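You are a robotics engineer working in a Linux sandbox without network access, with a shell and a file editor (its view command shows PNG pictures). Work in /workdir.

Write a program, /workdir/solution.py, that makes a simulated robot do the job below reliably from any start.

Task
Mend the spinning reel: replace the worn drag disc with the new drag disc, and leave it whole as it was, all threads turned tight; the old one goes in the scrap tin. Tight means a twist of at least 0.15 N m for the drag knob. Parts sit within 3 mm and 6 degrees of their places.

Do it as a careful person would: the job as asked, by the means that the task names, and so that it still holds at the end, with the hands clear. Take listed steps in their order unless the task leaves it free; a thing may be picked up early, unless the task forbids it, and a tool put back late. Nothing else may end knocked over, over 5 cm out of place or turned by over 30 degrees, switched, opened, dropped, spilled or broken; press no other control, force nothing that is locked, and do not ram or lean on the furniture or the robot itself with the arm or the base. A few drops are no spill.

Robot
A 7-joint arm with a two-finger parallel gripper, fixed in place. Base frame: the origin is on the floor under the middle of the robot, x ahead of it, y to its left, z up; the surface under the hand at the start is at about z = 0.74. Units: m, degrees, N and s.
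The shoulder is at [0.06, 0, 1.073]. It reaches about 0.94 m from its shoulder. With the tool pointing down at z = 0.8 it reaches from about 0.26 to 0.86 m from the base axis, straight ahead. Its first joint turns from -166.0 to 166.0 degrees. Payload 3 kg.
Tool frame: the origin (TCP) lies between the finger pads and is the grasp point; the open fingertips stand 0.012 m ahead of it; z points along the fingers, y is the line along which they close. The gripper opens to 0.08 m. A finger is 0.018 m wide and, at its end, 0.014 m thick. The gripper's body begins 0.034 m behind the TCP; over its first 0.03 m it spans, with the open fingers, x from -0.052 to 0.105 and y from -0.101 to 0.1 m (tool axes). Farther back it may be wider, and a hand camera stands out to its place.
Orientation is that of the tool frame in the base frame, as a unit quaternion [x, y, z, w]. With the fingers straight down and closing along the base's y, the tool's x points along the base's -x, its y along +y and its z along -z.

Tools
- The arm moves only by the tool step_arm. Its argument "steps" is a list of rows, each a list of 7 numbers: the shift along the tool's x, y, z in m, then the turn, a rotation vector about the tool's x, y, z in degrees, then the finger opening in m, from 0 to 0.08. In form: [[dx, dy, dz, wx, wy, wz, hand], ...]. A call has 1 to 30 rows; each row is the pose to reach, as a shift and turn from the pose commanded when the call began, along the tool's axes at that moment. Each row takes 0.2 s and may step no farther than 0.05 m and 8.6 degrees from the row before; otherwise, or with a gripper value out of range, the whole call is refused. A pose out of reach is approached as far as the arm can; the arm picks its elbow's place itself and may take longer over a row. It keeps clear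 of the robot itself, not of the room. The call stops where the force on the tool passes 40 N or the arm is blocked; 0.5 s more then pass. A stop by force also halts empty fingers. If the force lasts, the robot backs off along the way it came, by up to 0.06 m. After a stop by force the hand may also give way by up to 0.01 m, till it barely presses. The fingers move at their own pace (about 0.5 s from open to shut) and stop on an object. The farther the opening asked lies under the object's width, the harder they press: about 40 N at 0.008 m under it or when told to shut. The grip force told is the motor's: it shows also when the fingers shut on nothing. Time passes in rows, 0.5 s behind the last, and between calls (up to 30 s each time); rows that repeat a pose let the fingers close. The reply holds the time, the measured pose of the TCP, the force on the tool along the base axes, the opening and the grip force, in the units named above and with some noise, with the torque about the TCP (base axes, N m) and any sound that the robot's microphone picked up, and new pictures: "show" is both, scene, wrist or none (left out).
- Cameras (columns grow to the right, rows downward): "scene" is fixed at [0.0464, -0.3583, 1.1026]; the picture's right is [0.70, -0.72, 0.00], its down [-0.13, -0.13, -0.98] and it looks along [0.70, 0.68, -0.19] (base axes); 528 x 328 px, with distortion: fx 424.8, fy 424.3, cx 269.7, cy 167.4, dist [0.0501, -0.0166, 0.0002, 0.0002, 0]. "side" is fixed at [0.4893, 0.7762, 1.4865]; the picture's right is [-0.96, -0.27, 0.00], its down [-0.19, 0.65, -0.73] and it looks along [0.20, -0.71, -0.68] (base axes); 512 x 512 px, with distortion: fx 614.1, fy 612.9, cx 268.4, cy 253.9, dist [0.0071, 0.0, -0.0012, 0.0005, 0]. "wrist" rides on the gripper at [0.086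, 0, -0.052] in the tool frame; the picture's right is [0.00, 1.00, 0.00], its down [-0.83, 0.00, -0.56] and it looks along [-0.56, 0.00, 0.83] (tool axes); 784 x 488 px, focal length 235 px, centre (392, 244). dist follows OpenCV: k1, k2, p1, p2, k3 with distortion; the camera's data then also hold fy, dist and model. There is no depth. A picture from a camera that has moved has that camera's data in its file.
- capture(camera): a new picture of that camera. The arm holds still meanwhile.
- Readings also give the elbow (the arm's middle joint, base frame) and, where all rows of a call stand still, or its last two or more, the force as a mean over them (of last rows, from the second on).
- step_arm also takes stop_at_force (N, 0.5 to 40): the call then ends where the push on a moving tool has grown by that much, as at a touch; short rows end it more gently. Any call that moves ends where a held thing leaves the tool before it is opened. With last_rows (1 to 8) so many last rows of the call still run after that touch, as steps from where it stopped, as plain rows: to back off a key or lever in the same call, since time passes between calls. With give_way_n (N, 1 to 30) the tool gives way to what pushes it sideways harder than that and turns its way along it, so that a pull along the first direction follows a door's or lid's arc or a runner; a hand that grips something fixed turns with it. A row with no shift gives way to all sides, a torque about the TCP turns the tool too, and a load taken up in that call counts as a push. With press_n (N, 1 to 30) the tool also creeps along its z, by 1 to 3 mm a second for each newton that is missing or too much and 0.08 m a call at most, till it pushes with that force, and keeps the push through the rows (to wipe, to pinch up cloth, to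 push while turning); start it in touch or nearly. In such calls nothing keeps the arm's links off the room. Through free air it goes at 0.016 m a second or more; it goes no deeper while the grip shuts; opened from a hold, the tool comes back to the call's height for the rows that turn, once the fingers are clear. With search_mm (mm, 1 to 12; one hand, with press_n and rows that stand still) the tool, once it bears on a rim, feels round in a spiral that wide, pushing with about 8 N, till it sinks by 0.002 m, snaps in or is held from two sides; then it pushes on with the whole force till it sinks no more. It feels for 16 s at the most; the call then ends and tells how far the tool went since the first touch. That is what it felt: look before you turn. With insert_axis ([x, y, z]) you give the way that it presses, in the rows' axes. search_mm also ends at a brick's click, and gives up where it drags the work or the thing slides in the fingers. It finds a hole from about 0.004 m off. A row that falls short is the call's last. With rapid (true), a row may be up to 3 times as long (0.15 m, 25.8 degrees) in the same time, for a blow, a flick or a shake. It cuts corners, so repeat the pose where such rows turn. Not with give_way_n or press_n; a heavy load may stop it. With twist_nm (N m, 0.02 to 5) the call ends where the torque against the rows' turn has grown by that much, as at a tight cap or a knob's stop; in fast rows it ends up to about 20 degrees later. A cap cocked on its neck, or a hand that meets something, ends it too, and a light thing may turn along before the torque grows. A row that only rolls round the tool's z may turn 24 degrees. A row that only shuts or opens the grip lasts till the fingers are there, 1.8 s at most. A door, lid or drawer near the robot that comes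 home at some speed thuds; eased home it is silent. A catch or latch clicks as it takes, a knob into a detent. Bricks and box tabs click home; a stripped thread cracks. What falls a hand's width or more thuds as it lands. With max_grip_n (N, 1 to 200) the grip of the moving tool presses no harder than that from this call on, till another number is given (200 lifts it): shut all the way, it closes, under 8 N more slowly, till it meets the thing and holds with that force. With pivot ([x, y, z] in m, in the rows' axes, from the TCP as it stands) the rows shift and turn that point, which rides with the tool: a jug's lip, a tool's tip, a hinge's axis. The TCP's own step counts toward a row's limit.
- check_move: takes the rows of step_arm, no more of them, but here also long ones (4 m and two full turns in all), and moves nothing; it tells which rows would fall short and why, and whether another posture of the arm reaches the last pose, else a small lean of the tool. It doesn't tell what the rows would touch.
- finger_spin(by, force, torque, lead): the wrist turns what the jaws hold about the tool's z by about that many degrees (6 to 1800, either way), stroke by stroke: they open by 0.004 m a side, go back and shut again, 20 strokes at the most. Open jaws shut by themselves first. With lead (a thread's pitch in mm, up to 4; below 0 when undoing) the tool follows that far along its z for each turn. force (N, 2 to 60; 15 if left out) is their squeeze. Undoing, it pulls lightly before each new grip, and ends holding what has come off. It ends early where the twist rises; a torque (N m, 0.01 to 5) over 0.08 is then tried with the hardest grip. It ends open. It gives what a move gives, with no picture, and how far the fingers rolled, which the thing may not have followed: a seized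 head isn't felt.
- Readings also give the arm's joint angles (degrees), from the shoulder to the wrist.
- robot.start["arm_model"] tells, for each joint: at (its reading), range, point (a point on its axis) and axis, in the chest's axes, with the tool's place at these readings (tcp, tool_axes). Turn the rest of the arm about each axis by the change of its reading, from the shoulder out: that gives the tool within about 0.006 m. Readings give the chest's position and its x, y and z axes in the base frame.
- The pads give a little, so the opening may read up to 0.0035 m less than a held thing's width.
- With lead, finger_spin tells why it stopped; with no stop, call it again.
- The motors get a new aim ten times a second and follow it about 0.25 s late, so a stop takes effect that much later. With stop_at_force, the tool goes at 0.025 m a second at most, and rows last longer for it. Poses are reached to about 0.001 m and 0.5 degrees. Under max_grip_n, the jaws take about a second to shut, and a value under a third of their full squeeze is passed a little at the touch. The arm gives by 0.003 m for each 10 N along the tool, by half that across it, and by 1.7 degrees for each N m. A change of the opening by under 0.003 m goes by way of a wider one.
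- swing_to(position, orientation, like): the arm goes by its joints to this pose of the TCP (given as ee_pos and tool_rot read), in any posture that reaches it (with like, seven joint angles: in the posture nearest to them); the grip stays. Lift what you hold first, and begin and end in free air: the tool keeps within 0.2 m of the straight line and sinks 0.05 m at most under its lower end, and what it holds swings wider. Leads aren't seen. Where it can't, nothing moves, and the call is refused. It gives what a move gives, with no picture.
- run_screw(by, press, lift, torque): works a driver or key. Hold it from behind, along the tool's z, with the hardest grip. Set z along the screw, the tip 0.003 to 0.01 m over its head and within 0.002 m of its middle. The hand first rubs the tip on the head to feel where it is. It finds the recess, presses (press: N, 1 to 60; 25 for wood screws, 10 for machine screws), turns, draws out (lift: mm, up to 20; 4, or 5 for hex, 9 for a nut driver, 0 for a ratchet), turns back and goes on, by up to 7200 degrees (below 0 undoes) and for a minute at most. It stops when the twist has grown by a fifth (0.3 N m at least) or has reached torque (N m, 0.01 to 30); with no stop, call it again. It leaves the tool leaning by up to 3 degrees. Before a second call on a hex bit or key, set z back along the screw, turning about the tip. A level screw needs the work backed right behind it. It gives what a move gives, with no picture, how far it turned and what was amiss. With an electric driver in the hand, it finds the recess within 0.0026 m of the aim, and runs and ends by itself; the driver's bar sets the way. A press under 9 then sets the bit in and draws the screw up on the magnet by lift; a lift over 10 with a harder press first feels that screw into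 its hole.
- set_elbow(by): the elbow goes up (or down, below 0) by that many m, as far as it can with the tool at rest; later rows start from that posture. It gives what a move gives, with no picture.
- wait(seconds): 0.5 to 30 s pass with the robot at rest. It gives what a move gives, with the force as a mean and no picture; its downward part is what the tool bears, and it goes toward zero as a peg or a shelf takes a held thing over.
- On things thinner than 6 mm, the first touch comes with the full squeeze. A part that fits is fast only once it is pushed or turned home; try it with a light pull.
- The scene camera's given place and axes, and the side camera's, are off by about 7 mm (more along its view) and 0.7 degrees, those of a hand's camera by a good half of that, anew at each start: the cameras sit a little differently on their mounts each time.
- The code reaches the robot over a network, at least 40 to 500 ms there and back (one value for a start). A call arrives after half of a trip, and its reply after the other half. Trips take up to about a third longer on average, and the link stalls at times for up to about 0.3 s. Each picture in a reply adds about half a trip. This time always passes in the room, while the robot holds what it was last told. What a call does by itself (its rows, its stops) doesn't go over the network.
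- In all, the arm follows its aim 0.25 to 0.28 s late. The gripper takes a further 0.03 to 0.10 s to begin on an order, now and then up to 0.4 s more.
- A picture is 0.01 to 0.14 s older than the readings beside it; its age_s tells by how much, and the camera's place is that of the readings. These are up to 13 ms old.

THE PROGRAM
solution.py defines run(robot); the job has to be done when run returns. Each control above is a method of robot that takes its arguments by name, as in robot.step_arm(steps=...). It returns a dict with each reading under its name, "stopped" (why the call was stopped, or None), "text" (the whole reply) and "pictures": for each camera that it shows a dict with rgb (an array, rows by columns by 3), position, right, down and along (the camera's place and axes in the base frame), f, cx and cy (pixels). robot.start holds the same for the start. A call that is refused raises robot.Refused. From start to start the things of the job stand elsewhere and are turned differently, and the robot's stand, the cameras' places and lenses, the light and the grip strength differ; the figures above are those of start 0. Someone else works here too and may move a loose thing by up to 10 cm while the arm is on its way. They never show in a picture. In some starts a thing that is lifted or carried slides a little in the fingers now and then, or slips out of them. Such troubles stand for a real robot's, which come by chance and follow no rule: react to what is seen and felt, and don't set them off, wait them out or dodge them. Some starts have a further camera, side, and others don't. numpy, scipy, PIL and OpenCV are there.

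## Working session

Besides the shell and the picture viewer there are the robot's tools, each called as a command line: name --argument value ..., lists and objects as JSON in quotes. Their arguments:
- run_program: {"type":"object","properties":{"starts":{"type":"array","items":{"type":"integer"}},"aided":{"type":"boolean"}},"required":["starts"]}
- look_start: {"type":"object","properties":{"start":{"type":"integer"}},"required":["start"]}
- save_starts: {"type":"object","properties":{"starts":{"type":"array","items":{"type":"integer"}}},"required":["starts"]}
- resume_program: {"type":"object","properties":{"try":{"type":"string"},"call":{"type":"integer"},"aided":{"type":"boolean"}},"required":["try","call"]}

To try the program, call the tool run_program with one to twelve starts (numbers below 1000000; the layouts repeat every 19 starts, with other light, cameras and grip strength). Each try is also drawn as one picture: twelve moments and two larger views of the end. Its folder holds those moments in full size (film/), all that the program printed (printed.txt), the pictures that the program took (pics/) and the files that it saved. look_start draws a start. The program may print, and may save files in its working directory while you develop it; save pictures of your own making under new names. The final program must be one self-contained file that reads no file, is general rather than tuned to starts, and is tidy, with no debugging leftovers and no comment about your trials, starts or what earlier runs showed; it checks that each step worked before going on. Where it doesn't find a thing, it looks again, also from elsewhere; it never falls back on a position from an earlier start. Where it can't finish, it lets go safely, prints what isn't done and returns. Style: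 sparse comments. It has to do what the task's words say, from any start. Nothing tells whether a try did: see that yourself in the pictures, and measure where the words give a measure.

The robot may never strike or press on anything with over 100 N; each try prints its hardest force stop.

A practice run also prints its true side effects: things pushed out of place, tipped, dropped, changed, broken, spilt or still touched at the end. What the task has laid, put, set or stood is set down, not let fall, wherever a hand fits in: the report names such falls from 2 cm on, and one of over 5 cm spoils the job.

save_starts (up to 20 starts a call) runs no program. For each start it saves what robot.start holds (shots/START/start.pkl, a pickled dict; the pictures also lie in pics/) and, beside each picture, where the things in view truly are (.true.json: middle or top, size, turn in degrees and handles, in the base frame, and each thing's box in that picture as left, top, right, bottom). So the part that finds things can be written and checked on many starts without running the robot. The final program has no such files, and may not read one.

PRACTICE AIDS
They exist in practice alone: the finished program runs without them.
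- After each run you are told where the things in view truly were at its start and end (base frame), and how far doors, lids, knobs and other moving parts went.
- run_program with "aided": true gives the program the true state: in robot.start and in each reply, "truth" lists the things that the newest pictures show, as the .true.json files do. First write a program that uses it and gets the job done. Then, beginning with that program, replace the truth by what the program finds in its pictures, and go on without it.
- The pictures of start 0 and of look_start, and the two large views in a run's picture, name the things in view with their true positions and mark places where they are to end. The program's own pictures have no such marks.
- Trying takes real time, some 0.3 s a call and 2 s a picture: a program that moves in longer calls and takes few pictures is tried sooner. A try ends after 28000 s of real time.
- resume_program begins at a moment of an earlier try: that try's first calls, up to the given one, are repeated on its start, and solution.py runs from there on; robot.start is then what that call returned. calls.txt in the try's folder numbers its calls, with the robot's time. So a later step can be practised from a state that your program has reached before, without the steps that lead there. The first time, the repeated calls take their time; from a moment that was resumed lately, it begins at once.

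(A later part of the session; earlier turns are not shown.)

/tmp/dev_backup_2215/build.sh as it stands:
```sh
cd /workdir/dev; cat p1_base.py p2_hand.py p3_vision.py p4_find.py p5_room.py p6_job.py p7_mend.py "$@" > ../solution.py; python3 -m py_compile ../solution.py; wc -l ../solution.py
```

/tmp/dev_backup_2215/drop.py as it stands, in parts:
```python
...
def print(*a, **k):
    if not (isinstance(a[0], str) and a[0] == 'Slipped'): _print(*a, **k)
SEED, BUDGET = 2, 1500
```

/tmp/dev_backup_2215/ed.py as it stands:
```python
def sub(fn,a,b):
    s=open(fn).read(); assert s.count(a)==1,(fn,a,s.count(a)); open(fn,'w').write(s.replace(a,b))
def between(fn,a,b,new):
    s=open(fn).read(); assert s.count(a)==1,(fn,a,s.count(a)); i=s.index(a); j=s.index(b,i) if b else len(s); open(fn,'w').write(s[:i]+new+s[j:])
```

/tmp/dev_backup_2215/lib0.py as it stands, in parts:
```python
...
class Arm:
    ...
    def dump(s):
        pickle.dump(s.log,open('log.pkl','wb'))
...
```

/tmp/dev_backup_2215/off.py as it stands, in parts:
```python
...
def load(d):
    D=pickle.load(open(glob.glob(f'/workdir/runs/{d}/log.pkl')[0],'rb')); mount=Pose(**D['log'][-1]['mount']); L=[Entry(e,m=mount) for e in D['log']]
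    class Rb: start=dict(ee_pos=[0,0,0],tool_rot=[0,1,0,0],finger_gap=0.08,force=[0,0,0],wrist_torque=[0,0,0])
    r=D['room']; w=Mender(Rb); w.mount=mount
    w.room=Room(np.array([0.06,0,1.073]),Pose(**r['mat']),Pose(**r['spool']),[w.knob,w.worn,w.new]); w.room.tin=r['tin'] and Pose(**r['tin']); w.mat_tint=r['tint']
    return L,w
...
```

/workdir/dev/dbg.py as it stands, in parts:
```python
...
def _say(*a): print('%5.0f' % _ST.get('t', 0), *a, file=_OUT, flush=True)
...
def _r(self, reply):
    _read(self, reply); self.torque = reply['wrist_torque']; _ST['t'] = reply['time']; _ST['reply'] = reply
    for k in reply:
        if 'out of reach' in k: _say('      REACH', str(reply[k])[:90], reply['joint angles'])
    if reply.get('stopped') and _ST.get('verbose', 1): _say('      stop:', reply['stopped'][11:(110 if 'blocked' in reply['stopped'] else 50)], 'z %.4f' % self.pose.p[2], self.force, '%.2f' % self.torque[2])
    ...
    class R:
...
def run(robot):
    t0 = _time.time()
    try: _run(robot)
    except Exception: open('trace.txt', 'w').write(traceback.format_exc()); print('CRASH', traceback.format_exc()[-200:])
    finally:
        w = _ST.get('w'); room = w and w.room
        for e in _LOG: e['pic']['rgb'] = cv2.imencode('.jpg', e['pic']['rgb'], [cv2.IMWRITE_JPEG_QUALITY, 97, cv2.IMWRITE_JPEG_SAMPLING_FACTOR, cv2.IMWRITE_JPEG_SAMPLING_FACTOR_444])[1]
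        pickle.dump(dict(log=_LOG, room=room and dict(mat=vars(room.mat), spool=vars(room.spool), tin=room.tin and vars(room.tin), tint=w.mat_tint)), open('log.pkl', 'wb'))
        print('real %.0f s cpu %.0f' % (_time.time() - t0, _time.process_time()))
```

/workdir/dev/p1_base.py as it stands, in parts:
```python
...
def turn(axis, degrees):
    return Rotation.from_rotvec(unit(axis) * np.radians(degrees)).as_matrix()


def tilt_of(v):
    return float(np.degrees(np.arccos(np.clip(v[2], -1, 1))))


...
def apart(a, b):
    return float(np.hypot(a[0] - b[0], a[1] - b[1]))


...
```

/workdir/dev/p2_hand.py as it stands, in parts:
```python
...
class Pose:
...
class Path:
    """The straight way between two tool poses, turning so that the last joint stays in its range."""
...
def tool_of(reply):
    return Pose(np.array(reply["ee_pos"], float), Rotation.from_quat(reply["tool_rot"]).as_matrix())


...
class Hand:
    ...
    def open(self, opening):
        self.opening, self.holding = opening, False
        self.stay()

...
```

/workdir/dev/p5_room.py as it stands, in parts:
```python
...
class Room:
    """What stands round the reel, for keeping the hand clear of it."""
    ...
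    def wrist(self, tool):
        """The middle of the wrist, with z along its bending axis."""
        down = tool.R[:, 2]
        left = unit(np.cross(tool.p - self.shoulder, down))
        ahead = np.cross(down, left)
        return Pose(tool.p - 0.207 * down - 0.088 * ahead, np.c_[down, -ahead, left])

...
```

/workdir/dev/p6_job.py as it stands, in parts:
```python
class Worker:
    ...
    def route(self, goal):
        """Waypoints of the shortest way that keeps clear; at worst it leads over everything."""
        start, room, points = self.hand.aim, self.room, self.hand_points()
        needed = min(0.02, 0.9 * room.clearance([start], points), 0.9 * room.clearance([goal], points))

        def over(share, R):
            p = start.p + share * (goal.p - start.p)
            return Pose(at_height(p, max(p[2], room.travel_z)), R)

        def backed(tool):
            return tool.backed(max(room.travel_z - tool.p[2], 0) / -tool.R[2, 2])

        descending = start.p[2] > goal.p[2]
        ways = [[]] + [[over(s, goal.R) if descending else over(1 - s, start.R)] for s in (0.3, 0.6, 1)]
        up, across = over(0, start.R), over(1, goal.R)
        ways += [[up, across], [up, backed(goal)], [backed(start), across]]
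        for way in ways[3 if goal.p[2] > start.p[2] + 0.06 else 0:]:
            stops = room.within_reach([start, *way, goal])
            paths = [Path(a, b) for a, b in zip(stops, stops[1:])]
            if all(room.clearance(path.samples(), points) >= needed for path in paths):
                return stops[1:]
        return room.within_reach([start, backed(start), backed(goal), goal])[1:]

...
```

View /tmp/a.png

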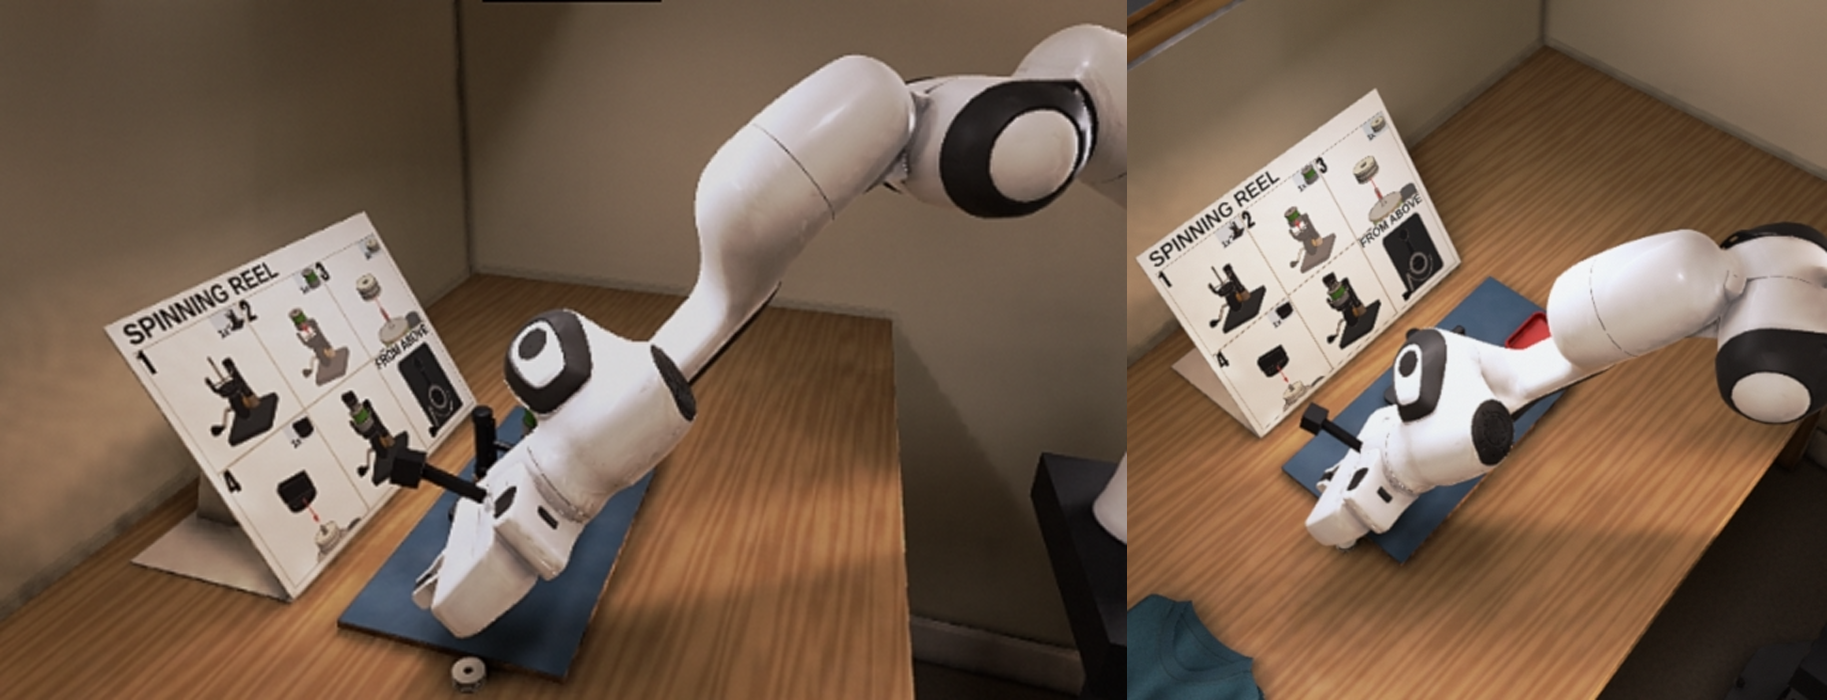

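```bash
cd /workdir/dev; python3 - <<'E'
from ed import *
sub('p6_job.py','''        for way in ways[3 if goal.p[2] > start.p[2] + 0.06 else 0:]:
''','''        swinging = max(start.R[2, 2], goal.R[2, 2]) > -0.85 and Path(start, goal).angle > 30
        rising = goal.p[2] > start.p[2] + 0.06
        for way in ways[4 if swinging else 3 if rising else 0:]:
''')
sub('dbg.py',"    for k in reply:\n","    _ST.setdefault('joints', []).append((reply['time'], reply['ee_pos'], reply['tool_rot'], reply['joint angles'], reply['elbow']))\n    for k in reply:\n        if 'leant' in k: _say('      LEANT', k, reply[k])\n")
sub('dbg.py',"pickle.dump(dict(log=_LOG,","pickle.dump(dict(log=_LOG, joints=_ST['joints'], arm=robot.start['arm_model'],")
sub('drop.py','SEED, BUDGET = 2, 1500','SEED, BUDGET = 3, 1500')
sub('drop.py',"a[0] == 'Slipped'","(a[0] == 'Slipped' or 'slipped' in a[0])")
E
bash build.sh dbg.py drop.py
```

```text
1656 ../solution.py
```

run_program --starts '[5,6,9,11,15,16,17,4]' --aided true

```text
start 5: the program ran to its end; ended at 1695 s after 892 calls; force stops 0; side effects: none; picture: runs/036_start5/film.png
truly, at the start (base frame, m): reel spool middle [0.705, 0.1, 0.869], turned -90.0 degrees; new drag disc middle [0.651, 0.259, 0.756], turned -80.0 degrees; drag knob middle [0.705, 0.1, 0.913], turned -90.0 degrees; worn drag disc middle [0.705, 0.1, 0.896], turned -90.0 degrees; scrap tin top [0.68, -0.06, 0.754], turned -90.0 degrees; spinning reel middle [0.728, 0.109, 0.83], turned -90.0 degrees; scrap tin middle [0.68, -0.06, 0.759], turned -90.0 degrees; reel board middle [0.72, 0.1, 0.748], turned -90.0 degrees
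truly, at the end (base frame, m): reel spool middle [0.705, 0.101, 0.869], turned -90.0 degrees; new drag disc middle [0.541, 0.2, 0.746], turned 38.0 degrees; drag knob middle [0.501, 0.1, 0.751], turned -180.0 degrees; worn drag disc middle [0.54, -0.099, 0.746], turned 28.0 degrees; scrap tin top [0.681, -0.064, 0.754], turned -91.0 degrees; spinning reel middle [0.728, 0.109, 0.83], turned -90.0 degrees; reel board middle [0.72, 0.1, 0.748], turned -90.0 degrees; scrap tin middle [0.681, -0.064, 0.759], turned -91.0 degrees
real 1541 s cpu 249

start 6: the program ran to its end; ended at 1621 s after 744 calls; force stops 0; side effects: drag knob on the floor; picture: runs/036_start6/film.png
truly, at the start (base frame, m): reel spool middle [0.705, 0.05, 0.869], turned -90.0 degrees; new drag disc middle [0.678, 0.224, 0.756], turned -144.0 degrees; drag knob middle [0.705, 0.05, 0.913], turned -90.0 degrees; worn drag disc middle [0.705, 0.05, 0.896], turned -90.0 degrees; scrap tin top [0.68, -0.11, 0.754], turned -90.0 degrees
truly, at the end (base frame, m): reel spool middle [0.705, 0.051, 0.869], turned -90.0 degrees; new drag disc middle [0.54, 0.15, 0.746], turned -79.0 degrees; drag knob middle [0.188, 0.593, 0.011], turned 103.0 degrees; worn drag disc middle [0.54, -0.1, 0.746], turned 95.0 degrees; scrap tin top [0.68, -0.11, 0.754], turned -90.0 degrees; spinning reel middle [0.728, 0.059, 0.83], turned -91.0 degrees; reel board middle [0.72, 0.05, 0.748], turned -90.0 degrees; scrap tin middle [0.68, -0.11, 0.759], turned -90.0 degrees
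real 1540 s cpu 326

start 9: the program ran to its end; ended at 1865 s after 903 calls; force stops 0; side effects: none; picture: runs/036_start9/film.png
truly, at the start (base frame, m): reel spool middle [0.755, 0.15, 0.869], turned -90.0 degrees; new drag disc middle [0.785, 0.288, 0.756], turned 99.0 degrees; drag knob middle [0.755, 0.15, 0.913], turned -90.0 degrees; worn drag disc middle [0.755, 0.15, 0.896], turned -90.0 degrees; scrap tin top [0.73, -0.01, 0.754], turned -90.0 degrees; scrap tin middle [0.73, -0.01, 0.759], turned -90.0 degrees; spinning reel middle [0.778, 0.159, 0.83], turned -90.0 degrees; reel board middle [0.77, 0.15, 0.748], turned -90.0 degrees
truly, at the end (base frame, m): reel spool middle [0.756, 0.151, 0.869], turned -90.0 degrees; new drag disc middle [0.55, 0.15, 0.746], turned 138.0 degrees; drag knob middle [0.59, 0.249, 0.751], turned 167.0 degrees; worn drag disc middle [0.59, -0.001, 0.746], turned 64.0 degrees; scrap tin top [0.73, -0.01, 0.754], turned -90.0 degrees; spinning reel middle [0.778, 0.159, 0.83], turned -90.0 degrees; reel board middle [0.77, 0.15, 0.748], turned -90.0 degrees; scrap tin middle [0.73, -0.01, 0.759], turned -90.0 degrees
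real 1590 s cpu 260

start 11: the program ran to its end; ended at 1709 s after 858 calls; force stops 0; side effects: drag disc on the floor; drag disc worn was dropped, not set down; picture: runs/036_start11/film.png
truly, at the start (base frame, m): reel spool middle [0.805, 0.05, 0.869], turned -90.0 degrees; new drag disc middle [0.719, 0.048, 0.756], turned 27.0 degrees; drag knob middle [0.805, 0.05, 0.913], turned -90.0 degrees; worn drag disc middle [0.805, 0.05, 0.896], turned -90.0 degrees; scrap tin top [0.78, -0.11, 0.754], turned -90.0 degrees
truly, at the end (base frame, m): reel spool middle [0.806, 0.053, 0.869], turned -90.0 degrees; new drag disc middle [0.3, -0.619, 0.013], turned 103.0 degrees; drag knob middle [0.64, 0.151, 0.751], turned 121.0 degrees; worn drag disc middle [0.795, -0.015, 0.756], turned 71.0 degrees; scrap tin top [0.78, -0.11, 0.754], turned -90.0 degrees; spinning reel middle [0.829, 0.061, 0.83], turned -90.0 degrees; reel board middle [0.82, 0.05, 0.748], turned -90.0 degrees; scrap tin middle [0.78, -0.11, 0.759], turned -90.0 degrees
real 1534 s cpu 280

start 15: the program ran to its end; ended at 1634 s after 837 calls; force stops 0; side effects: drag disc worn was dropped, not set down; picture: runs/036_start15/film.png
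truly, at the start (base frame, m): reel spool middle [0.705, 0.2, 0.869], turned -90.0 degrees; new drag disc middle [0.763, 0.401, 0.756], turned -108.0 degrees; drag knob middle [0.705, 0.2, 0.913], turned -90.0 degrees; worn drag disc middle [0.705, 0.2, 0.896], turned -90.0 degrees; scrap tin top [0.68, 0.04, 0.754], turned -90.0 degrees; scrap tin middle [0.68, 0.04, 0.759], turned -90.0 degrees
truly, at the end (base frame, m): reel spool middle [0.705, 0.201, 0.869], turned -90.0 degrees; new drag disc middle [0.499, 0.0, 0.746], turned 105.0 degrees; drag knob middle [0.882, 0.604, 0.751], turned -60.0 degrees; worn drag disc middle [0.687, 0.169, 0.768], turned 118.0 degrees; scrap tin top [0.68, 0.04, 0.754], turned -90.0 degrees; spinning reel middle [0.728, 0.209, 0.83], turned -90.0 degrees; reel board middle [0.72, 0.2, 0.748], turned -90.0 degrees; scrap tin middle [0.68, 0.04, 0.759], turned -90.0 degrees
real 1553 s cpu 311

start 16: the program ran to its end; ended at 1852 s after 838 calls; force stops 0; side effects: none; picture: runs/036_start16/film.png
truly, at the start (base frame, m): reel spool middle [0.755, 0.2, 0.869], turned -90.0 degrees; new drag disc middle [0.678, 0.178, 0.756], turned -90.0 degrees; drag knob middle [0.755, 0.2, 0.913], turned -90.0 degrees; worn drag disc middle [0.755, 0.2, 0.896], turned -90.0 degrees; scrap tin top [0.73, 0.04, 0.754], turned -90.0 degrees
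truly, at the end (base frame, m): reel spool middle [0.755, 0.2, 0.869], turned -90.0 degrees; new drag disc middle [0.589, 0.001, 0.746], turned -129.0 degrees; drag knob middle [0.55, 0.201, 0.751], turned -180.0 degrees; worn drag disc middle [0.589, 0.101, 0.746], turned 80.0 degrees; scrap tin top [0.73, 0.04, 0.754], turned -90.0 degrees; spinning reel middle [0.778, 0.209, 0.83], turned -90.0 degrees; reel board middle [0.77, 0.2, 0.748], turned -90.0 degrees; scrap tin middle [0.73, 0.04, 0.759], turned -90.0 degrees
real 1555 s cpu 264

start 17: the program ran to its end; ended at 1757 s after 850 calls; force stops 0; side effects: none; picture: runs/036_start17/film.png
truly, at the start (base frame, m): reel spool middle [0.755, 0.05, 0.869], turned -90.0 degrees; new drag disc middle [0.673, 0.133, 0.756], turned 120.0 degrees; drag knob middle [0.755, 0.05, 0.913], turned -90.0 degrees; worn drag disc middle [0.755, 0.05, 0.896], turned -90.0 degrees; scrap tin top [0.73, -0.11, 0.754], turned -90.0 degrees
truly, at the end (base frame, m): reel spool middle [0.755, 0.051, 0.869], turned -90.0 degrees; new drag disc middle [0.59, 0.099, 0.746], turned 22.0 degrees; drag knob middle [0.591, -0.101, 0.751], turned 16.0 degrees; worn drag disc middle [0.59, 0.001, 0.746], turned -64.0 degrees; scrap tin top [0.731, -0.11, 0.754], turned -90.0 degrees; spinning reel middle [0.778, 0.059, 0.83], turned -90.0 degrees; reel board middle [0.77, 0.05, 0.748], turned -90.0 degrees; scrap tin middle [0.731, -0.11, 0.759], turned -90.0 degrees
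real 1530 s cpu 246

start 4: the program ran to its end; ended at 1785 s after 940 calls; force stops 0; side effects: none; picture: runs/036_start4/film.png
truly, at the start (base frame, m): reel spool middle [0.392, 0.605, 0.869], turned -45.0 degrees; new drag disc middle [0.308, 0.569, 0.756], turned -100.0 degrees; drag knob middle [0.392, 0.605, 0.913], turned -45.0 degrees; worn drag disc middle [0.392, 0.605, 0.896], turned -45.0 degrees; scrap tin top [0.488, 0.474, 0.754], turned -45.0 degrees; scrap tin middle [0.488, 0.474, 0.759], turned -45.0 degrees
truly, at the end (base frame, m): reel spool middle [0.393, 0.605, 0.869], turned -45.0 degrees; new drag disc middle [0.211, 0.495, 0.746], turned -13.0 degrees; drag knob middle [0.106, 0.604, 0.751], turned 86.0 degrees; worn drag disc middle [0.424, 0.607, 0.768], turned 102.0 degrees; scrap tin top [0.488, 0.474, 0.754], turned -45.0 degrees; spinning reel middle [0.403, 0.627, 0.83], turned -45.0 degrees; reel board middle [0.403, 0.615, 0.748], turned -45.0 degrees; scrap tin middle [0.488, 0.474, 0.759], turned -45.0 degrees
real 1576 s cpu 286
```

```bash
cd /workdir; grep -c "DROP ok" runs/036_*/steps.txt | tr '\n' ' '; echo; grep "DROP FAILED\|LEANT\|REACH\|blocked\|passed\|slide\|Blocked" runs/036_*/steps.txt | cut -c6-220
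```

```text
runs/036_start11/steps.txt:7 runs/036_start15/steps.txt:5 runs/036_start16/steps.txt:10 runs/036_start17/steps.txt:11 runs/036_start4/steps.txt:12 runs/036_start5/steps.txt:11 runs/036_start6/steps.txt:6 runs/036_start9/steps.txt:12 
036_start11/steps.txt:  371 DROP FAILED worn disc out [ -10.2  -75.1 -134.2] tilt 180 the worn disc lies where the fingers cannot take it now [ -10.3  -65.1 -134.2] tilt 180
036_start11/steps.txt: 1699 DROP FAILED new disc in [-505.2 -672.3 -877.2] tilt 90 the new disc was not found now [-505.2 -672.3 -877.2] tilt 90
036_start15/steps.txt: 1008       REACH row 2 (row 2: joint 4 at its end (1 is at the shoulder); short by 0.017 m and 0.0 degrees) [-71.1, -73.0, 94.3, 173.7, 92.3, 72.7, -64.3]
036_start15/steps.txt: 1093 DROP FAILED drag knob in unseen the drag knob was not found now unseen
036_start15/steps.txt: 1288 DROP FAILED worn disc out [ -17.6  -31.9 -122. ] tilt 0 the worn disc lies where the fingers cannot take it now [ -17.6  -31.9 -122. ] tilt 0
036_start4/steps.txt: 1762 DROP FAILED worn disc out [  17.1  -62.8 -127.4] tilt 140 the worn disc lies where the fingers cannot take it now [  24.2  -20.3 -122.4] tilt 180
036_start6/steps.txt: 1111       REACH row 11 (row 11: joint 4 at its end (1 is at the shoulder); short by 0.003 m and 3.0 degree [-44.8, -63.8, 93.2, 173.8, 90.0, 63.8, -33.8]
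036_start6/steps.txt: 1124       REACH row 6 (row 6: joint 4 at its end (1 is at the shoulder); short by 0.003 m and 7.0 degrees) [-52.3, -63.1, 93.3, 173.8, 90.2, 63.1, -6.3]
036_start6/steps.txt: 1132       REACH row 2 (row 2: joint 4 at its end (1 is at the shoulder); short by 0.013 m and 0.0 degrees) [-51.3, -69.5, 92.7, 173.7, 89.8, 69.7, -5.3]
036_start6/steps.txt: 1404       REACH row 7 (row 7: joint 4 at its end (1 is at the shoulder); short by 0.004 m and 7.0 degrees) [-50.6, -69.7, 94.6, 173.7, 92.3, 69.4, -13.7]
036_start6/steps.txt: 1412       REACH row 2 (row 2: joint 4 at its end (1 is at the shoulder); short by 0.009 m and 0.0 degrees) [-49.6, -78.2, 93.5, 173.9, 92.2, 78.0, -13.0]
036_start6/steps.txt: 1428 DROP FAILED drag knob in [-517.6  542.  -878.8] tilt 0 the drag knob lies where the fingers cannot take it now [-517.6  542.  -878.8] tilt 0
036_start6/steps.txt: 1560 slide yaw 0 lean -0 worn [ -28.6 -157.  -130. ] tilt 0 | true tilt 180 [-11.9  21.6  -0.2]  #151
```

```bash
cd /workdir/dev; cat > r7.py <<'E'
import sys,pickle,glob
from off import *
S=np.array([0.06,0,1.073]); room=Room.__new__(Room); room.shoulder=S
def fk(arm,q):
    T=Pose(np.zeros(3),np.eye(3)); out=[]
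    for at,pt,ax,a in zip(arm['at'],arm['point'],arm['axis'],q):
        out.append((T(np.array(pt))+[0,0,1.073],T.R@np.array(ax)))
        R=turn(ax,a-at); T=T@Pose(np.array(pt)-R@pt,R)
    return out,T(np.array(arm['tcp']))+[0,0,1.073]
rows=[]
for f in glob.glob('/workdir/runs/036_*/log.pkl'):
    D=pickle.load(open(f,'rb'))
    for t,p,q,j,e in D['joints'][::2]:
        tool=tool_of(dict(ee_pos=p,tool_rot=q)); J,tcp=fk(D['arm'],j); w=room.wrist(tool)
        rows.append((np.linalg.norm(tcp-tool.p),np.linalg.norm(J[5][0]-w.p),np.degrees(np.arccos(np.clip(abs(J[5][1]@w.R[:,2]),0,1))),j[4],j[5],j[2],tilt_of(-tool.R[:,2]),apart(tool.p,[0,0]),tool.p[2],apart(J[5][0],D['room']['spool']['p']),J[5][0][2]))
A=np.array(rows); np.set_printoptions(precision=3)
print(len(A),'fk',np.percentile(A[:,0],[50,99]))
for lo,hi in((0,5),(5,20),(20,32),(32,60)):
    B=A[(A[:,6]>=lo)&(A[:,6]<hi)]; print(lo,hi,len(B),'wrist err',np.percentile(B[:,1],[50,90,99,100]),'axis',np.percentile(B[:,2],[50,90,99,100]),'j5',np.percentile(abs(B[:,3]),[50,99,100]),'j6',np.percentile(B[:,4],[0,1,50]))
print(A[np.argsort(-A[:,1])[:14]])
E
python3 r7.py
```

```text
2689 fk [0.001 0.001]
0 5 2430 wrist err [0.023 0.053 0.076 0.08 ] axis [15.25  34.978 51.342 53.887] j5 [25.25  89.071 95.5  ] j6 [ 4.9 15.5 50.3]
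5 20 92 wrist err [0.034 0.065 0.074 0.077] axis [22.142 43.333 49.737 52.088] j5 [34.85  89.517 90.7  ] j6 [-7.2   -5.653 40.55 ]
20 32 120 wrist err [0.036 0.096 0.117 0.119] axis [23.612 66.396 83.348 85.307] j5 [ 36.6   122.968 125.1  ] j6 [-30.8   -29.886  18.65 ]
32 60 47 wrist err [0.057 0.07  0.077 0.081] axis [37.541 47.023 51.739 54.929] j5 [66.9   83.532 83.9  ] j6 [51.7   51.884 78.5  ]
[[   0.001    0.119   85.307 -113.1     18.2     20.8     30.018    0.616    0.771    0.25     0.971]
 [   0.001    0.118   84.193 -114.1     20.2     23.5     30.018    0.616    0.764    0.25     0.964]
 [   0.001    0.113   79.747  125.1     39.2    118.8     30.013    0.497    0.763    0.345    0.904]
 [   0.001    0.11    77.961  120.7     38.5    115.3     30.013    0.483    0.794    0.36     0.934]
 [   0.001    0.109   76.268  -96.7      9.2      8.7     30.018    0.698    0.765    0.204    0.953]
 [   0.001    0.108   76.338  123.5     42.4    116.8     30.013    0.497    0.775    0.349    0.916]
 [   0.001    0.108   75.779  -96.2      9.3      8.8     30.018    0.7      0.766    0.202    0.953]
 [   0.       0.108   75.257  -95.       9.2      9.2     30.018    0.681    0.795    0.22     0.982]
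 [   0.       0.107   74.674  -94.1      8.9      9.2     30.018    0.684    0.797    0.219    0.983]
 [   0.       0.103   71.542   89.7      7.2    -22.7     30.018    0.717    0.796    0.226    0.961]
 [   0.001    0.103   71.019   89.3      7.5    -23.5     30.018    0.718    0.796    0.225    0.961]
 [   0.001    0.102   71.342   90.8      8.1    -22.7     30.018    0.735    0.767    0.209    0.93 ]
 [   0.       0.095   65.882  -67.4    -13.6    -29.3     29.657    0.675    0.796    0.207    0.97 ]
 [   0.001    0.095   64.925  -63.3    -16.4    -31.1     30.129    0.69     0.766    0.193    0.939]]
```

```bash
cd /workdir/dev; ls; cat build.sh; wc -l p?_*.py; awk 'length>120' p?_*.py
```

```text
build.sh
c1.py
dbg.py
dbg2.py
drop.py
e1.py
e10.py
e11.py
e2.py
e3.py
e4.py
e5.py
e6.py
e7.py
e8.py
e9.py
ed.py
far.py
final_v1.py
lib0.py
mkcases.py
mont.py
off.py
p1_base.py
p2_hand.py
p3_vision.py
p4_find.py
p5_room.py
p6_job.py
p7_mend.py
r1.py
r2.py
r3.py
r4.py
r5.py
r6.py
r7.py
shift.py
slide.py
t1.py
t10.py
t2.py
t3.py
t4.py
t5.py
t6.py
t7.py
t8.py
t9.py
tiles.py
u1.py
u2.py
u3.py
u4.py
u5.py
u6.py
u7.py
v1.py
v2.py
v3.py
v4.py
v5.py
v6.py
x1.py
x2.py
cd /workdir/dev; cat p1_base.py p2_hand.py p3_vision.py p4_find.py p5_room.py p6_job.py p7_mend.py "$@" > ../solution.py; python3 -m py_compile ../solution.py; wc -l ../solution.py
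   82 p1_base.py
  147 p2_hand.py
  263 p3_vision.py
  127 p4_find.py
  280 p5_room.py
  332 p6_job.py
  272 p7_mend.py
 1503 total
```

```bash
cd /workdir/dev; cat p1_base.py p2_hand.py
```

```text
"""Replace the worn drag disc of a spinning reel."""
from dataclasses import dataclass, field, replace
from itertools import chain, combinations, product

import cv2
import numpy as np
from numpy.lib.stride_tricks import sliding_window_view
from scipy.ndimage import map_coordinates
from scipy.optimize import least_squares
from scipy.spatial.transform import Rotation

UP = np.array([0.0, 0.0, 1.0])
FLAT = np.array([1.0, 1.0, 0.0])
MAT_Z = 0.75
MAT_HALF = np.array([0.11, 0.22])
SPOOL_RISE = 0.14
SHAFT_RISE = 0.021
TIGHT = 0.28
TIN_HALF, TIN_HEIGHT = 0.0425, 0.018
PAD = 80
HOVER = 0.035
REACH = 0.708
RIDGE_WIDTH = 0.011
RIDGE_GAPS = (0.007, 0.0135)
PITCH = 0.0008
LEANS = (-48, 30)


class Failed(Exception):
    """A step could not be finished."""


class Slipped(Exception):
    """The held part left the fingers."""


class Blocked(Exception):
    """The hand met something that it did not expect."""


def unit(v):
    return np.asarray(v, float) / max(np.linalg.norm(v), 1e-12)


def wrap(angle, period=360.0):
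    return (angle + period / 2) % period - period / 2


def bearing(v):
    return float(np.degrees(np.arctan2(v[1], v[0])))


def turn(axis, degrees):
    return Rotation.from_rotvec(unit(axis) * np.radians(degrees)).as_matrix()


def tilt_of(v):
    return float(np.degrees(np.arccos(np.clip(v[2], -1, 1))))


def at_height(p, z):
    return np.array([p[0], p[1], z])


def apart(a, b):
    return float(np.hypot(a[0] - b[0], a[1] - b[1]))


def pointing_down(yaw, lean=0.0):
    """Tool axes with the camera looking along yaw; a positive lean lowers the camera."""
    return turn(UP, yaw) @ turn([0, 1, 0], 180 - lean)


def yaw_of(R):
    return bearing(R[:, 1]) - 90


def wrist_angle(tool):
    """How far the last joint is from the middle of its range."""
    return wrap(yaw_of(tool.R) - bearing(tool.p) - 45)


@dataclass
class Pose:
    p: np.ndarray
    R: np.ndarray

    def __call__(self, points):
        return points @ self.R.T + self.p

    def __matmul__(self, other):
        return Pose(self(other.p), self.R @ other.R)

    def local(self, points):
        return (points - self.p) @ self.R

    def relative(self, other):
        return Pose(self.local(other.p), self.R.T @ other.R)

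    def shifted(self, shift):
        return Pose(self.p + shift, self.R)

    def backed(self, distance):
        return self.shifted(-distance * self.R[:, 2])

    def nudged(self, d, frame):
        return Pose(self.p + frame @ d[:3], Rotation.from_rotvec(frame @ d[3:6]).as_matrix() @ self.R)


class Path:
    """The straight way between two tool poses, turning so that the last joint stays in its range."""

    def __init__(self, start, end):
        self.start, self.end = start, end
        self.spin = wrist_angle(end) - wrist_angle(start) + wrap(bearing(end.p) - bearing(start.p))
        self.rest = Rotation.from_matrix((turn(UP, self.spin) @ start.R).T @ end.R).as_rotvec()
        self.length = np.linalg.norm(end.p - start.p)
        self.angle = np.hypot(self.spin, np.degrees(np.linalg.norm(self.rest)))

    def at(self, share):
        R = turn(UP, self.spin * share) @ self.start.R @ Rotation.from_rotvec(self.rest * share).as_matrix()
        return Pose(self.start.p + share * (self.end.p - self.start.p), R)

    def samples(self):
        count = int(max(self.length / 0.012, self.angle / 6)) + 1
        return [self.at(s) for s in np.linspace(0, 1, count + 1)[1:]]


def tool_of(reply):
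    return Pose(np.array(reply["ee_pos"], float), Rotation.from_quat(reply["tool_rot"]).as_matrix())


def row_to(pose):
    return np.r_[pose.p, Rotation.from_matrix(pose.R).as_rotvec(degrees=True)]


class Hand:
    """Moves the tool by absolute poses and keeps track of the pose last commanded."""

    def __init__(self, robot):
        self.robot = robot
        self.opening = 0.08
        self.holding = False
        self.read(robot.start)
        self.aim = self.pose

    def read(self, reply):
        self.pose = tool_of(reply)
        self.gap = reply["finger_gap"]
        self.force = np.array(reply.get("mean force", reply["force"]), float)

    def run_rows(self, rows, free=False, **options):
        """Returns why the call stopped, or None. free says that nothing holds the hand off its aim."""
        reply = self.robot.step_arm(steps=[[*np.round(row, 6).tolist(), self.opening] for row in rows], **options)
        self.read(reply)
        stopped, asked = reply["stopped"], rows[-1]
        got = row_to(self.aim.relative(self.pose))
        if stopped and asked.any():
            got[5] = asked[5] / 2 + wrap(got[5] - asked[5] / 2)
            weighted = asked * [1e6, 1e6, 1e6, 1, 1, 1]
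            asked = asked * (got @ weighted) / (asked @ weighted)
        if "press_n" in options:
            asked = np.r_[got[:2] if "search_mm" in options else asked[:2], got[2], asked[3:]]
        self.aim = self.aim.nudged(np.r_[asked[:3], np.radians(asked[3:])], self.aim.R)
        if np.linalg.norm(self.pose.p - self.aim.p) > 0.006 or (stopped and "row's line" not in stopped):
            self.aim = self.pose
        elif free and not stopped:
            self.aim = Path(self.aim, self.pose).at(0.35)
        self.check_hold(stopped)
        return stopped

    def check_hold(self, stopped=None):
        if self.holding and (self.gap < 0.004 or "left the tool" in (stopped or "")):
            self.holding = False
            raise Slipped

    def wait(self, seconds):
        self.read(self.robot.wait(seconds=seconds))
        self.check_hold()

    def move(self, goal, step=0.04, free=True, **options):
        """A straight move; a fast one eases in and out."""
        path = Path(self.aim, goal)
        count = int(np.ceil(max(path.length / step, path.angle / 7.5, 1)))
        if count > (22 if step > 0.003 else 29):
            stopped = self.move(path.at(0.5), step, free, **options)
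            if not stopped and np.linalg.norm(self.pose.p - path.at(0.5).p) > 0.01:
                return "out of reach"
            return stopped or self.move(goal, step, free, **options)
        shares = np.cumsum(np.convolve(np.ones(count), np.hanning(6)[1:-1] if step > 0.003 else [1]))
        rows = [row_to(self.aim.relative(path.at(s / shares[-1]))) for s in shares]
        return self.run_rows(rows + rows[-1:], free, **options)

    def settle(self, goal):
        """Works off what is left of a move's error; the fingers centre the hand along y as they shut."""
        for _ in range(4):
            if (np.abs(goal.local(self.pose.p)[:2]) < [0.0005, 0.001]).all():
                return
            self.move(goal.shifted(0.0015 * UP), 0.001)
            self.move(goal, 0.0005)

    def rise(self, height, step=0.04, **options):
        return self.move(self.aim.shifted(height * UP), step, **options)

    def roll(self, degrees, rate, pitch=0.0, **options):
        """Turns anticlockwise, seen from above, and follows a right-hand thread."""
        angles = np.linspace(0, degrees, int(np.ceil(abs(degrees) / rate)) + 1)[1:]
        return self.run_rows([np.array([0, 0, -pitch * a / 360, 0, 0, -a]) for a in angles], **options)

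    def stay(self, rows=3, **options):
        return self.run_rows([np.zeros(6)] * rows, **options)

    def pull(self, height):
        """Raises the aim a little and returns the force that holds the hand down."""
        self.run_rows([np.array([0, 0, -height, 0, 0, 0])] * 4)
        return -self.force[2]

    def open(self, opening):
        self.opening, self.holding = opening, False
        self.stay()

    def grip(self, least, most):
        """Shuts the fingers; tells whether they hold something of the expected width."""
        self.opening = 0.0
        self.stay(4)
        self.holding = max(least, 0.005) < self.gap < most
        return self.holding
```

```bash
cd /workdir/dev; cat p5_room.py
```

```text
@dataclass
class Block:
    """A box, grown sideways by radius."""
    pose: Pose
    half: np.ndarray
    radius: float

    def distance(self, points):
        q = np.abs(self.pose.local(points)) - self.half
        side = np.linalg.norm(np.maximum(q[..., :2], 0), axis=-1) + np.minimum(q[..., :2].max(-1), 0) - self.radius
        return np.hypot(np.maximum(side, 0), np.maximum(q[..., 2], 0)) + np.minimum(np.maximum(side, q[..., 2]), 0)

    def outline(self, view):
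        corners = box(*np.c_[-self.half, self.half])
        return hull(view.project(self.pose(np.vstack([c + ring(self.radius, 0, 12) for c in corners]))))[1]


def block(frame, x, y, z, radius=0.0):
    low, high = np.array([x, y, z], float).T
    return Block(Pose(frame((low + high) / 2), frame.R), (high - low) / 2, radius)


def nearest(blocks, points):
    return min(float(b.distance(points).min()) for b in blocks)


def skin(x, y, z, spacing):
    points = box(*[np.linspace(a, b, int(np.ceil((b - a) / spacing)) + 1) for a, b in (x, y, z)])
    return points[((points == points.min(0)) | (points == points.max(0))).any(1)]


def gripper_body():
    """The palm, which tapers towards its ends, the camera and the flange."""
    palm = skin((-1, 1), (-8, 8), (-3, 2), 0.5) * [1, 0.101 / 8, 0.012] + [0, 0, -0.064]
    palm[:, 0] *= np.interp(np.abs(palm[:, 1]), [0.028, 0.101], [0.052, 0.02])
    return np.vstack([palm, skin((-0.015, 0.015), (-0.09, 0.09), (-0.035, -0.034), 0.015),
                      skin((0.05, 0.105), (-0.025, 0.025), (-0.085, -0.034), 0.013),
                      *[ring(0.055, z, 16) for z in np.arange(-0.27, -0.1, 0.02)]])


GRIPPER_BODY = gripper_body()
WRIST = np.vstack([ring(0.056, z, 16) for z in np.arange(-0.05, 0.131, 0.02)])


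def finger_points(opening):
    finger = np.vstack([skin((-0.009, 0.009), (0, 0.014), (-0.008, 0.012), 0.005),
                        box([-0.0105, 0, 0.0105], [0.02], [-0.016]), box([-0.0105, 0, 0.0105], [0.025], [-0.026])])
    finger[:, 1] += opening / 2
    return np.vstack([finger, finger * [1, -1, 1]])


def gripper_points(opening):
    return np.vstack([finger_points(opening), GRIPPER_BODY])


@dataclass
class Part:
    """A loose part: tint is its colour against the mat's, seat its middle's height over the spool.

    missed holds the tool poses that failed to take it where it lies.
    """
    name: str
    model: object
    tint: tuple
    seat: float
    pose: Pose = None
    missed: list = field(default_factory=list)

    @property
    def points(self):
        return np.vstack(self.model.solids)

    @property
    def upright(self):
        return tilt_of(self.pose.R[:, 2]) < 7


@dataclass
class Grasp:
    """A tool pose and opening, the least and most gap of a good grip, and the tool's axes for setting the part down.

    A straight grasp holds the part upright and is fit for mounting it.
    """
    tool: Pose
    opening: float
    gaps: tuple
    release: np.ndarray
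    straight: bool

    @property
    def hover(self):
        return self.tool.backed(HOVER)


class Room:
    """What stands round the reel, for keeping the hand clear of it."""

    def __init__(self, shoulder, mat, spool, parts):
        self.shoulder, self.mat, self.spool, self.parts = shoulder, mat, spool, parts
        self.home, self.tin = spool.p, None

    @property
    def heading(self):
        return bearing(self.mat.R[:, 0])

    @property
    def travel_z(self):
        return self.spool.p[2] + 0.068

    def floors(self):
        blocks = [block(self.mat, (-2, 2), (-2, 2), (-0.1, -0.01)),
                  block(self.mat, *np.c_[-MAT_HALF, MAT_HALF], (-0.05, 0)),
                  block(self.spool, (-0.045, 0.095), (-0.055, 0.055), (-0.18, -0.128)),
                  block(self.spool, (-0.016, 0.016), (-0.016, 0.016), (-0.01, 0))]
        if self.tin:
            blocks.append(block(self.tin, (-TIN_HALF, TIN_HALF), (-TIN_HALF, TIN_HALF), (-0.04, 0.004)))
        return blocks

    def floor_z(self, points, margin=0.0):
        """The height of what lies under each point."""
        return np.max([(abs(b.pose.local(points)[..., :2]) < b.half[:2] + margin).all(-1) * (b.pose.p[2] + b.half[2])
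                       for b in self.floors()], 0)

    def reel(self):
        """Body and spool, rotor and bail, shaft, crank, rod and foot."""
        return [block(self.spool, (0, 0), (0, 0), (-0.115, -0.003), 0.024),
                block(self.spool, (0, 0), (0, 0), (-0.062, -0.018), 0.04),
                block(self.spool, (0, 0), (0, 0), (0, SHAFT_RISE), 0.003),
                block(self.spool, (-0.044, 0.003), (0.012, 0.047), (-0.106, -0.088)),
                block(self.spool, (-0.049, -0.032), (0.045, 0.0725), (-0.11, -0.094)),
                block(self.spool, (0.07, 0.07), (0, 0), (-0.132, -0.018), 0.012),
                block(self.spool, (0, 0.07), (-0.008, 0.008), (-0.09, -0.04))]

    def leaflet(self):
        foot = Pose(self.mat(np.array([MAT_HALF[0], 0, -0.01])), self.mat.R @ turn([0, 1, 0], 35))
        return block(foot, (0.01, 0.1), (-0.26, 0.26), (0, 0.33))

    def obstacles(self, but=None):
        blocks = self.reel() + [self.leaflet(), block(self.mat, (-0.03, -0.03), (0.14, 0.14), (0, 0.007), 0.002)]
        for quarter in range(4 if self.tin else 0):
            wall = Pose(self.tin.p, self.tin.R @ turn(UP, 90 * quarter))
            blocks.append(block(wall, (TIN_HALF - 0.004, TIN_HALF + 0.001), (-TIN_HALF, TIN_HALF), (0, TIN_HEIGHT)))
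        for part in self.parts:
            if part is not but and part.pose:
                half = part.model.height / 2
                blocks.append(block(part.pose, (0, 0), (0, 0), (-half, half), part.model.radius))
        return blocks

    def wrist(self, tool):
        """The middle of the wrist, with z along its bending axis."""
        down = tool.R[:, 2]
        left = unit(np.cross(tool.p - self.shoulder, down))
        ahead = np.cross(down, left)
        return Pose(tool.p - 0.207 * down - 0.088 * ahead, np.c_[down, -ahead, left])

    def swept(self, tools, points):
        return np.vstack([tool(points) for tool in tools] + [self.wrist(tool)(WRIST) for tool in tools])

    def clearance(self, tools, points, but=None):
        return nearest(self.obstacles(but) + self.floors(), self.swept(tools, points))

    def stretch(self, tool):
        return np.linalg.norm(self.wrist(tool).p - self.shoulder)

    def reachable(self, tool):
        stretch, outward_lean = self.stretch(tool), tool.R[:, 2] @ unit(tool.p * FLAT)
        return stretch < REACH and abs(wrist_angle(tool)) < 150 and outward_lean < (0.76 if stretch > 0.65 else 0.55)

    def within_reach(self, stops):
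        """The same way, with turns that would stretch the arm made nearer to the robot."""
        way = stops[:1]
        for a, b in zip(stops, stops[1:]):
            most = max(map(self.stretch, Path(a, b).samples()))
            if most > max(REACH, self.stretch(a), self.stretch(b)) + 0.002:
                inward = (REACH - 0.005 - most) * unit(b.p * FLAT)
                way += [a.shifted(inward), b.shifted(inward)]
            way.append(b)
        return way

    def in_sight(self, eye, p):
        ray = np.linspace(p + 0.025 * unit(eye - p), eye, 40)
        return nearest(self.reel() + [self.leaflet()], ray) > 0.008

    def nooks(self):
        """Places where a fallen part is hard to see from above."""
        places = [self.spool(np.array([x, y, 0])) for x, y in ((-0.055, 0), (-0.04, 0.045), (-0.04, -0.045),
                                                               (0.01, 0.065), (0.01, -0.065))]
        return [self.over_floor(p) for p in places + [self.tin.p]]

    def over_floor(self, p):
        return at_height(p, self.floor_z(p) + 0.011)

    def float_of(self, part, pose):
        """How far a part would hang over what lies under it."""
        if self.on_shaft(pose) and abs(pose.R[2, 2]) > 0.95:
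            return min(pose.p[2] - self.spool.p[2] - part.seat, 0)
        points = pose(part.points)
        return float((points[:, 2] - self.floor_z(points, -0.003)).min())

    def on_shaft(self, pose):
        return apart(pose.p, self.spool.p) < 0.008 and pose.p[2] > self.spool.p[2]

    def in_tin(self, pose):
        q = self.tin.local(pose.p)
        return (np.abs(q[:2]) < TIN_HALF - 0.007).all() and q[2] < 0.022

    def in_the_way(self, pose):
        return pose.p[2] > self.mat.p[2] + 0.06 or apart(pose.p, self.tin.p) < 0.07

    def grasps(self, part):
        """Ways to hold a part, each with its cost. A leaning or rough one only serves to lay it elsewhere."""
        pose, axis = part.pose, part.pose.R[:, 2]
        level = abs(axis[2]) > 0.98
        middle = pose.p - 0.006 * axis * (part.model is KNOB) + (0.0075 if level else 0.003) * UP
        if part.model is KNOB and part.upright:
            for yaw, margin in product(bearing(pose.R[:, 0]) + np.array([0, 180]), (0.016, 0.007)):
                R = pointing_down(yaw)
                yield -0.5 * margin, Grasp(Pose(pose.p + 0.011 * UP, R), RIDGE_WIDTH + margin, RIDGE_GAPS, R, True)
        first = bearing(pose.R[:, 1] if level else axis)
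        for yaw, lean in product(first + np.arange(0, 360, 15), (0, 10, 18, 24, 30, -12, -24, -36, -48)):
            R = pointing_down(yaw, lean)
            width = np.ptp(part.points @ pose.R.T @ R[:, 1])
            firm = abs(axis @ R[:, 1]) < 0.1
            slant = np.degrees(np.arctan2(axis @ turn(UP, yaw)[:, 0], axis[2]))
            slant = wrap(slant, 180) if part.model is DISC else slant
            release = np.clip(lean + slant, *LEANS) if firm else lean
            left = abs(lean + slant - release)
            for margin, back in product((0.016, 0.007), (0, 0.007, 0.013)):
                straight = part.model is DISC and part.upright and not lean and not back
                cost = (0.02 * (not straight) + 0.1 * (not firm) + 3 * back - 0.5 * margin + 1e-4 * abs(lean)
                        + 5e-4 * left + 0.03 * (left > 51) + 1e-5 * abs(wrap(yaw - self.heading)))
                away = R[:, 0] * FLAT * np.sign(R[:, 0] @ ((pose.p - self.spool.p) * FLAT))
                gaps = (width - (0.004 if firm and not back else 0.02), width + (0.0006 if firm else 0.0025))
                tool = Pose(middle + back * unit(away), R)
                yield cost, Grasp(tool, width + margin, gaps, pointing_down(yaw, release), straight)

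    def grasp(self, part, pose):
        """The best way to take a part that lies at pose, or None; it shuns ways like those that missed."""
        obstacles = self.obstacles(but=part)
        best, best_cost = None, np.inf
        for cost, grasp in sorted(self.grasps(replace(part, pose=pose)), key=lambda option: option[0]):
            if cost > best_cost:
                break
            points = np.vstack([gripper_points(grasp.opening), finger_points(grasp.gaps[1])])
            placed = grasp.tool(points)
            rise = max((self.floor_z(placed, 0.003) + 0.0012 - placed[:, 2]).max(), 0)
            grasp.tool = grasp.tool.shifted(rise * UP)
            if rise > 0.006 or not self.reachable(grasp.tool):
                continue
            room = nearest(obstacles, self.swept([grasp.tool, grasp.hover], points))
            misses = sum(Path(tool, grasp.tool).angle < 35 for tool in part.missed)
            cost += 2 * rise + 5 * max(0.011 - room, 0) + 0.018 * misses
            if room > 0.001 and cost < best_cost:
                best, best_cost = grasp, cost
        return best

    def slide(self, part):
        """A tool pose with the shut fingertips on a part, and the shift that brings it to where it can be taken."""
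        solid, obstacles, points = part.pose(part.points), self.obstacles(but=part), gripper_points(0)
        top, tools = at_height(part.pose.p, solid[:, 2].max()), []
        spots = (top, top + 0.009 * unit((top - self.spool.p) * FLAT))
        for spot, lean, yaw in product(spots, (0, 6, 13, 20, 33, 48), range(0, 360, 15)):
            R = turn(np.cross(top, UP), lean) @ pointing_down(yaw)
            tips = box([-0.009, 0.009], [-0.014, 0.014], [0.012]) @ R.T
            tools.append(Pose(spot - tips[tips[:, 2] < tips[:, 2].min() + 0.001].mean(0), R))

        def fits(tool):
            return self.reachable(tool) and self.clearance([tool, tool.backed(HOVER)], points, part) > 0.0015

        tools = list(filter(fits, tools))
        for shift in sorted(np.vstack([ring(0.025, 0, 12), ring(0.05, 0, 12)]), key=lambda shift: shift @ top):
            track, end = np.vstack([solid + shift / 2, solid + shift]), part.pose.p + shift
            if nearest(obstacles, track) < 0 or (self.floor_z(track) - track[:, 2]).max() > 0.003:
                continue
            tool = next((tool for tool in tools if fits(tool.shifted(shift / 2)) and fits(tool.shifted(shift))), None)
            if tool and self.grasp(part, Pose(at_height(end, self.floor_z(end) + part.model.height / 2), np.eye(3))):
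                return tool, shift
        raise Failed(f"the {part.name} lies where the fingers cannot take it")
```

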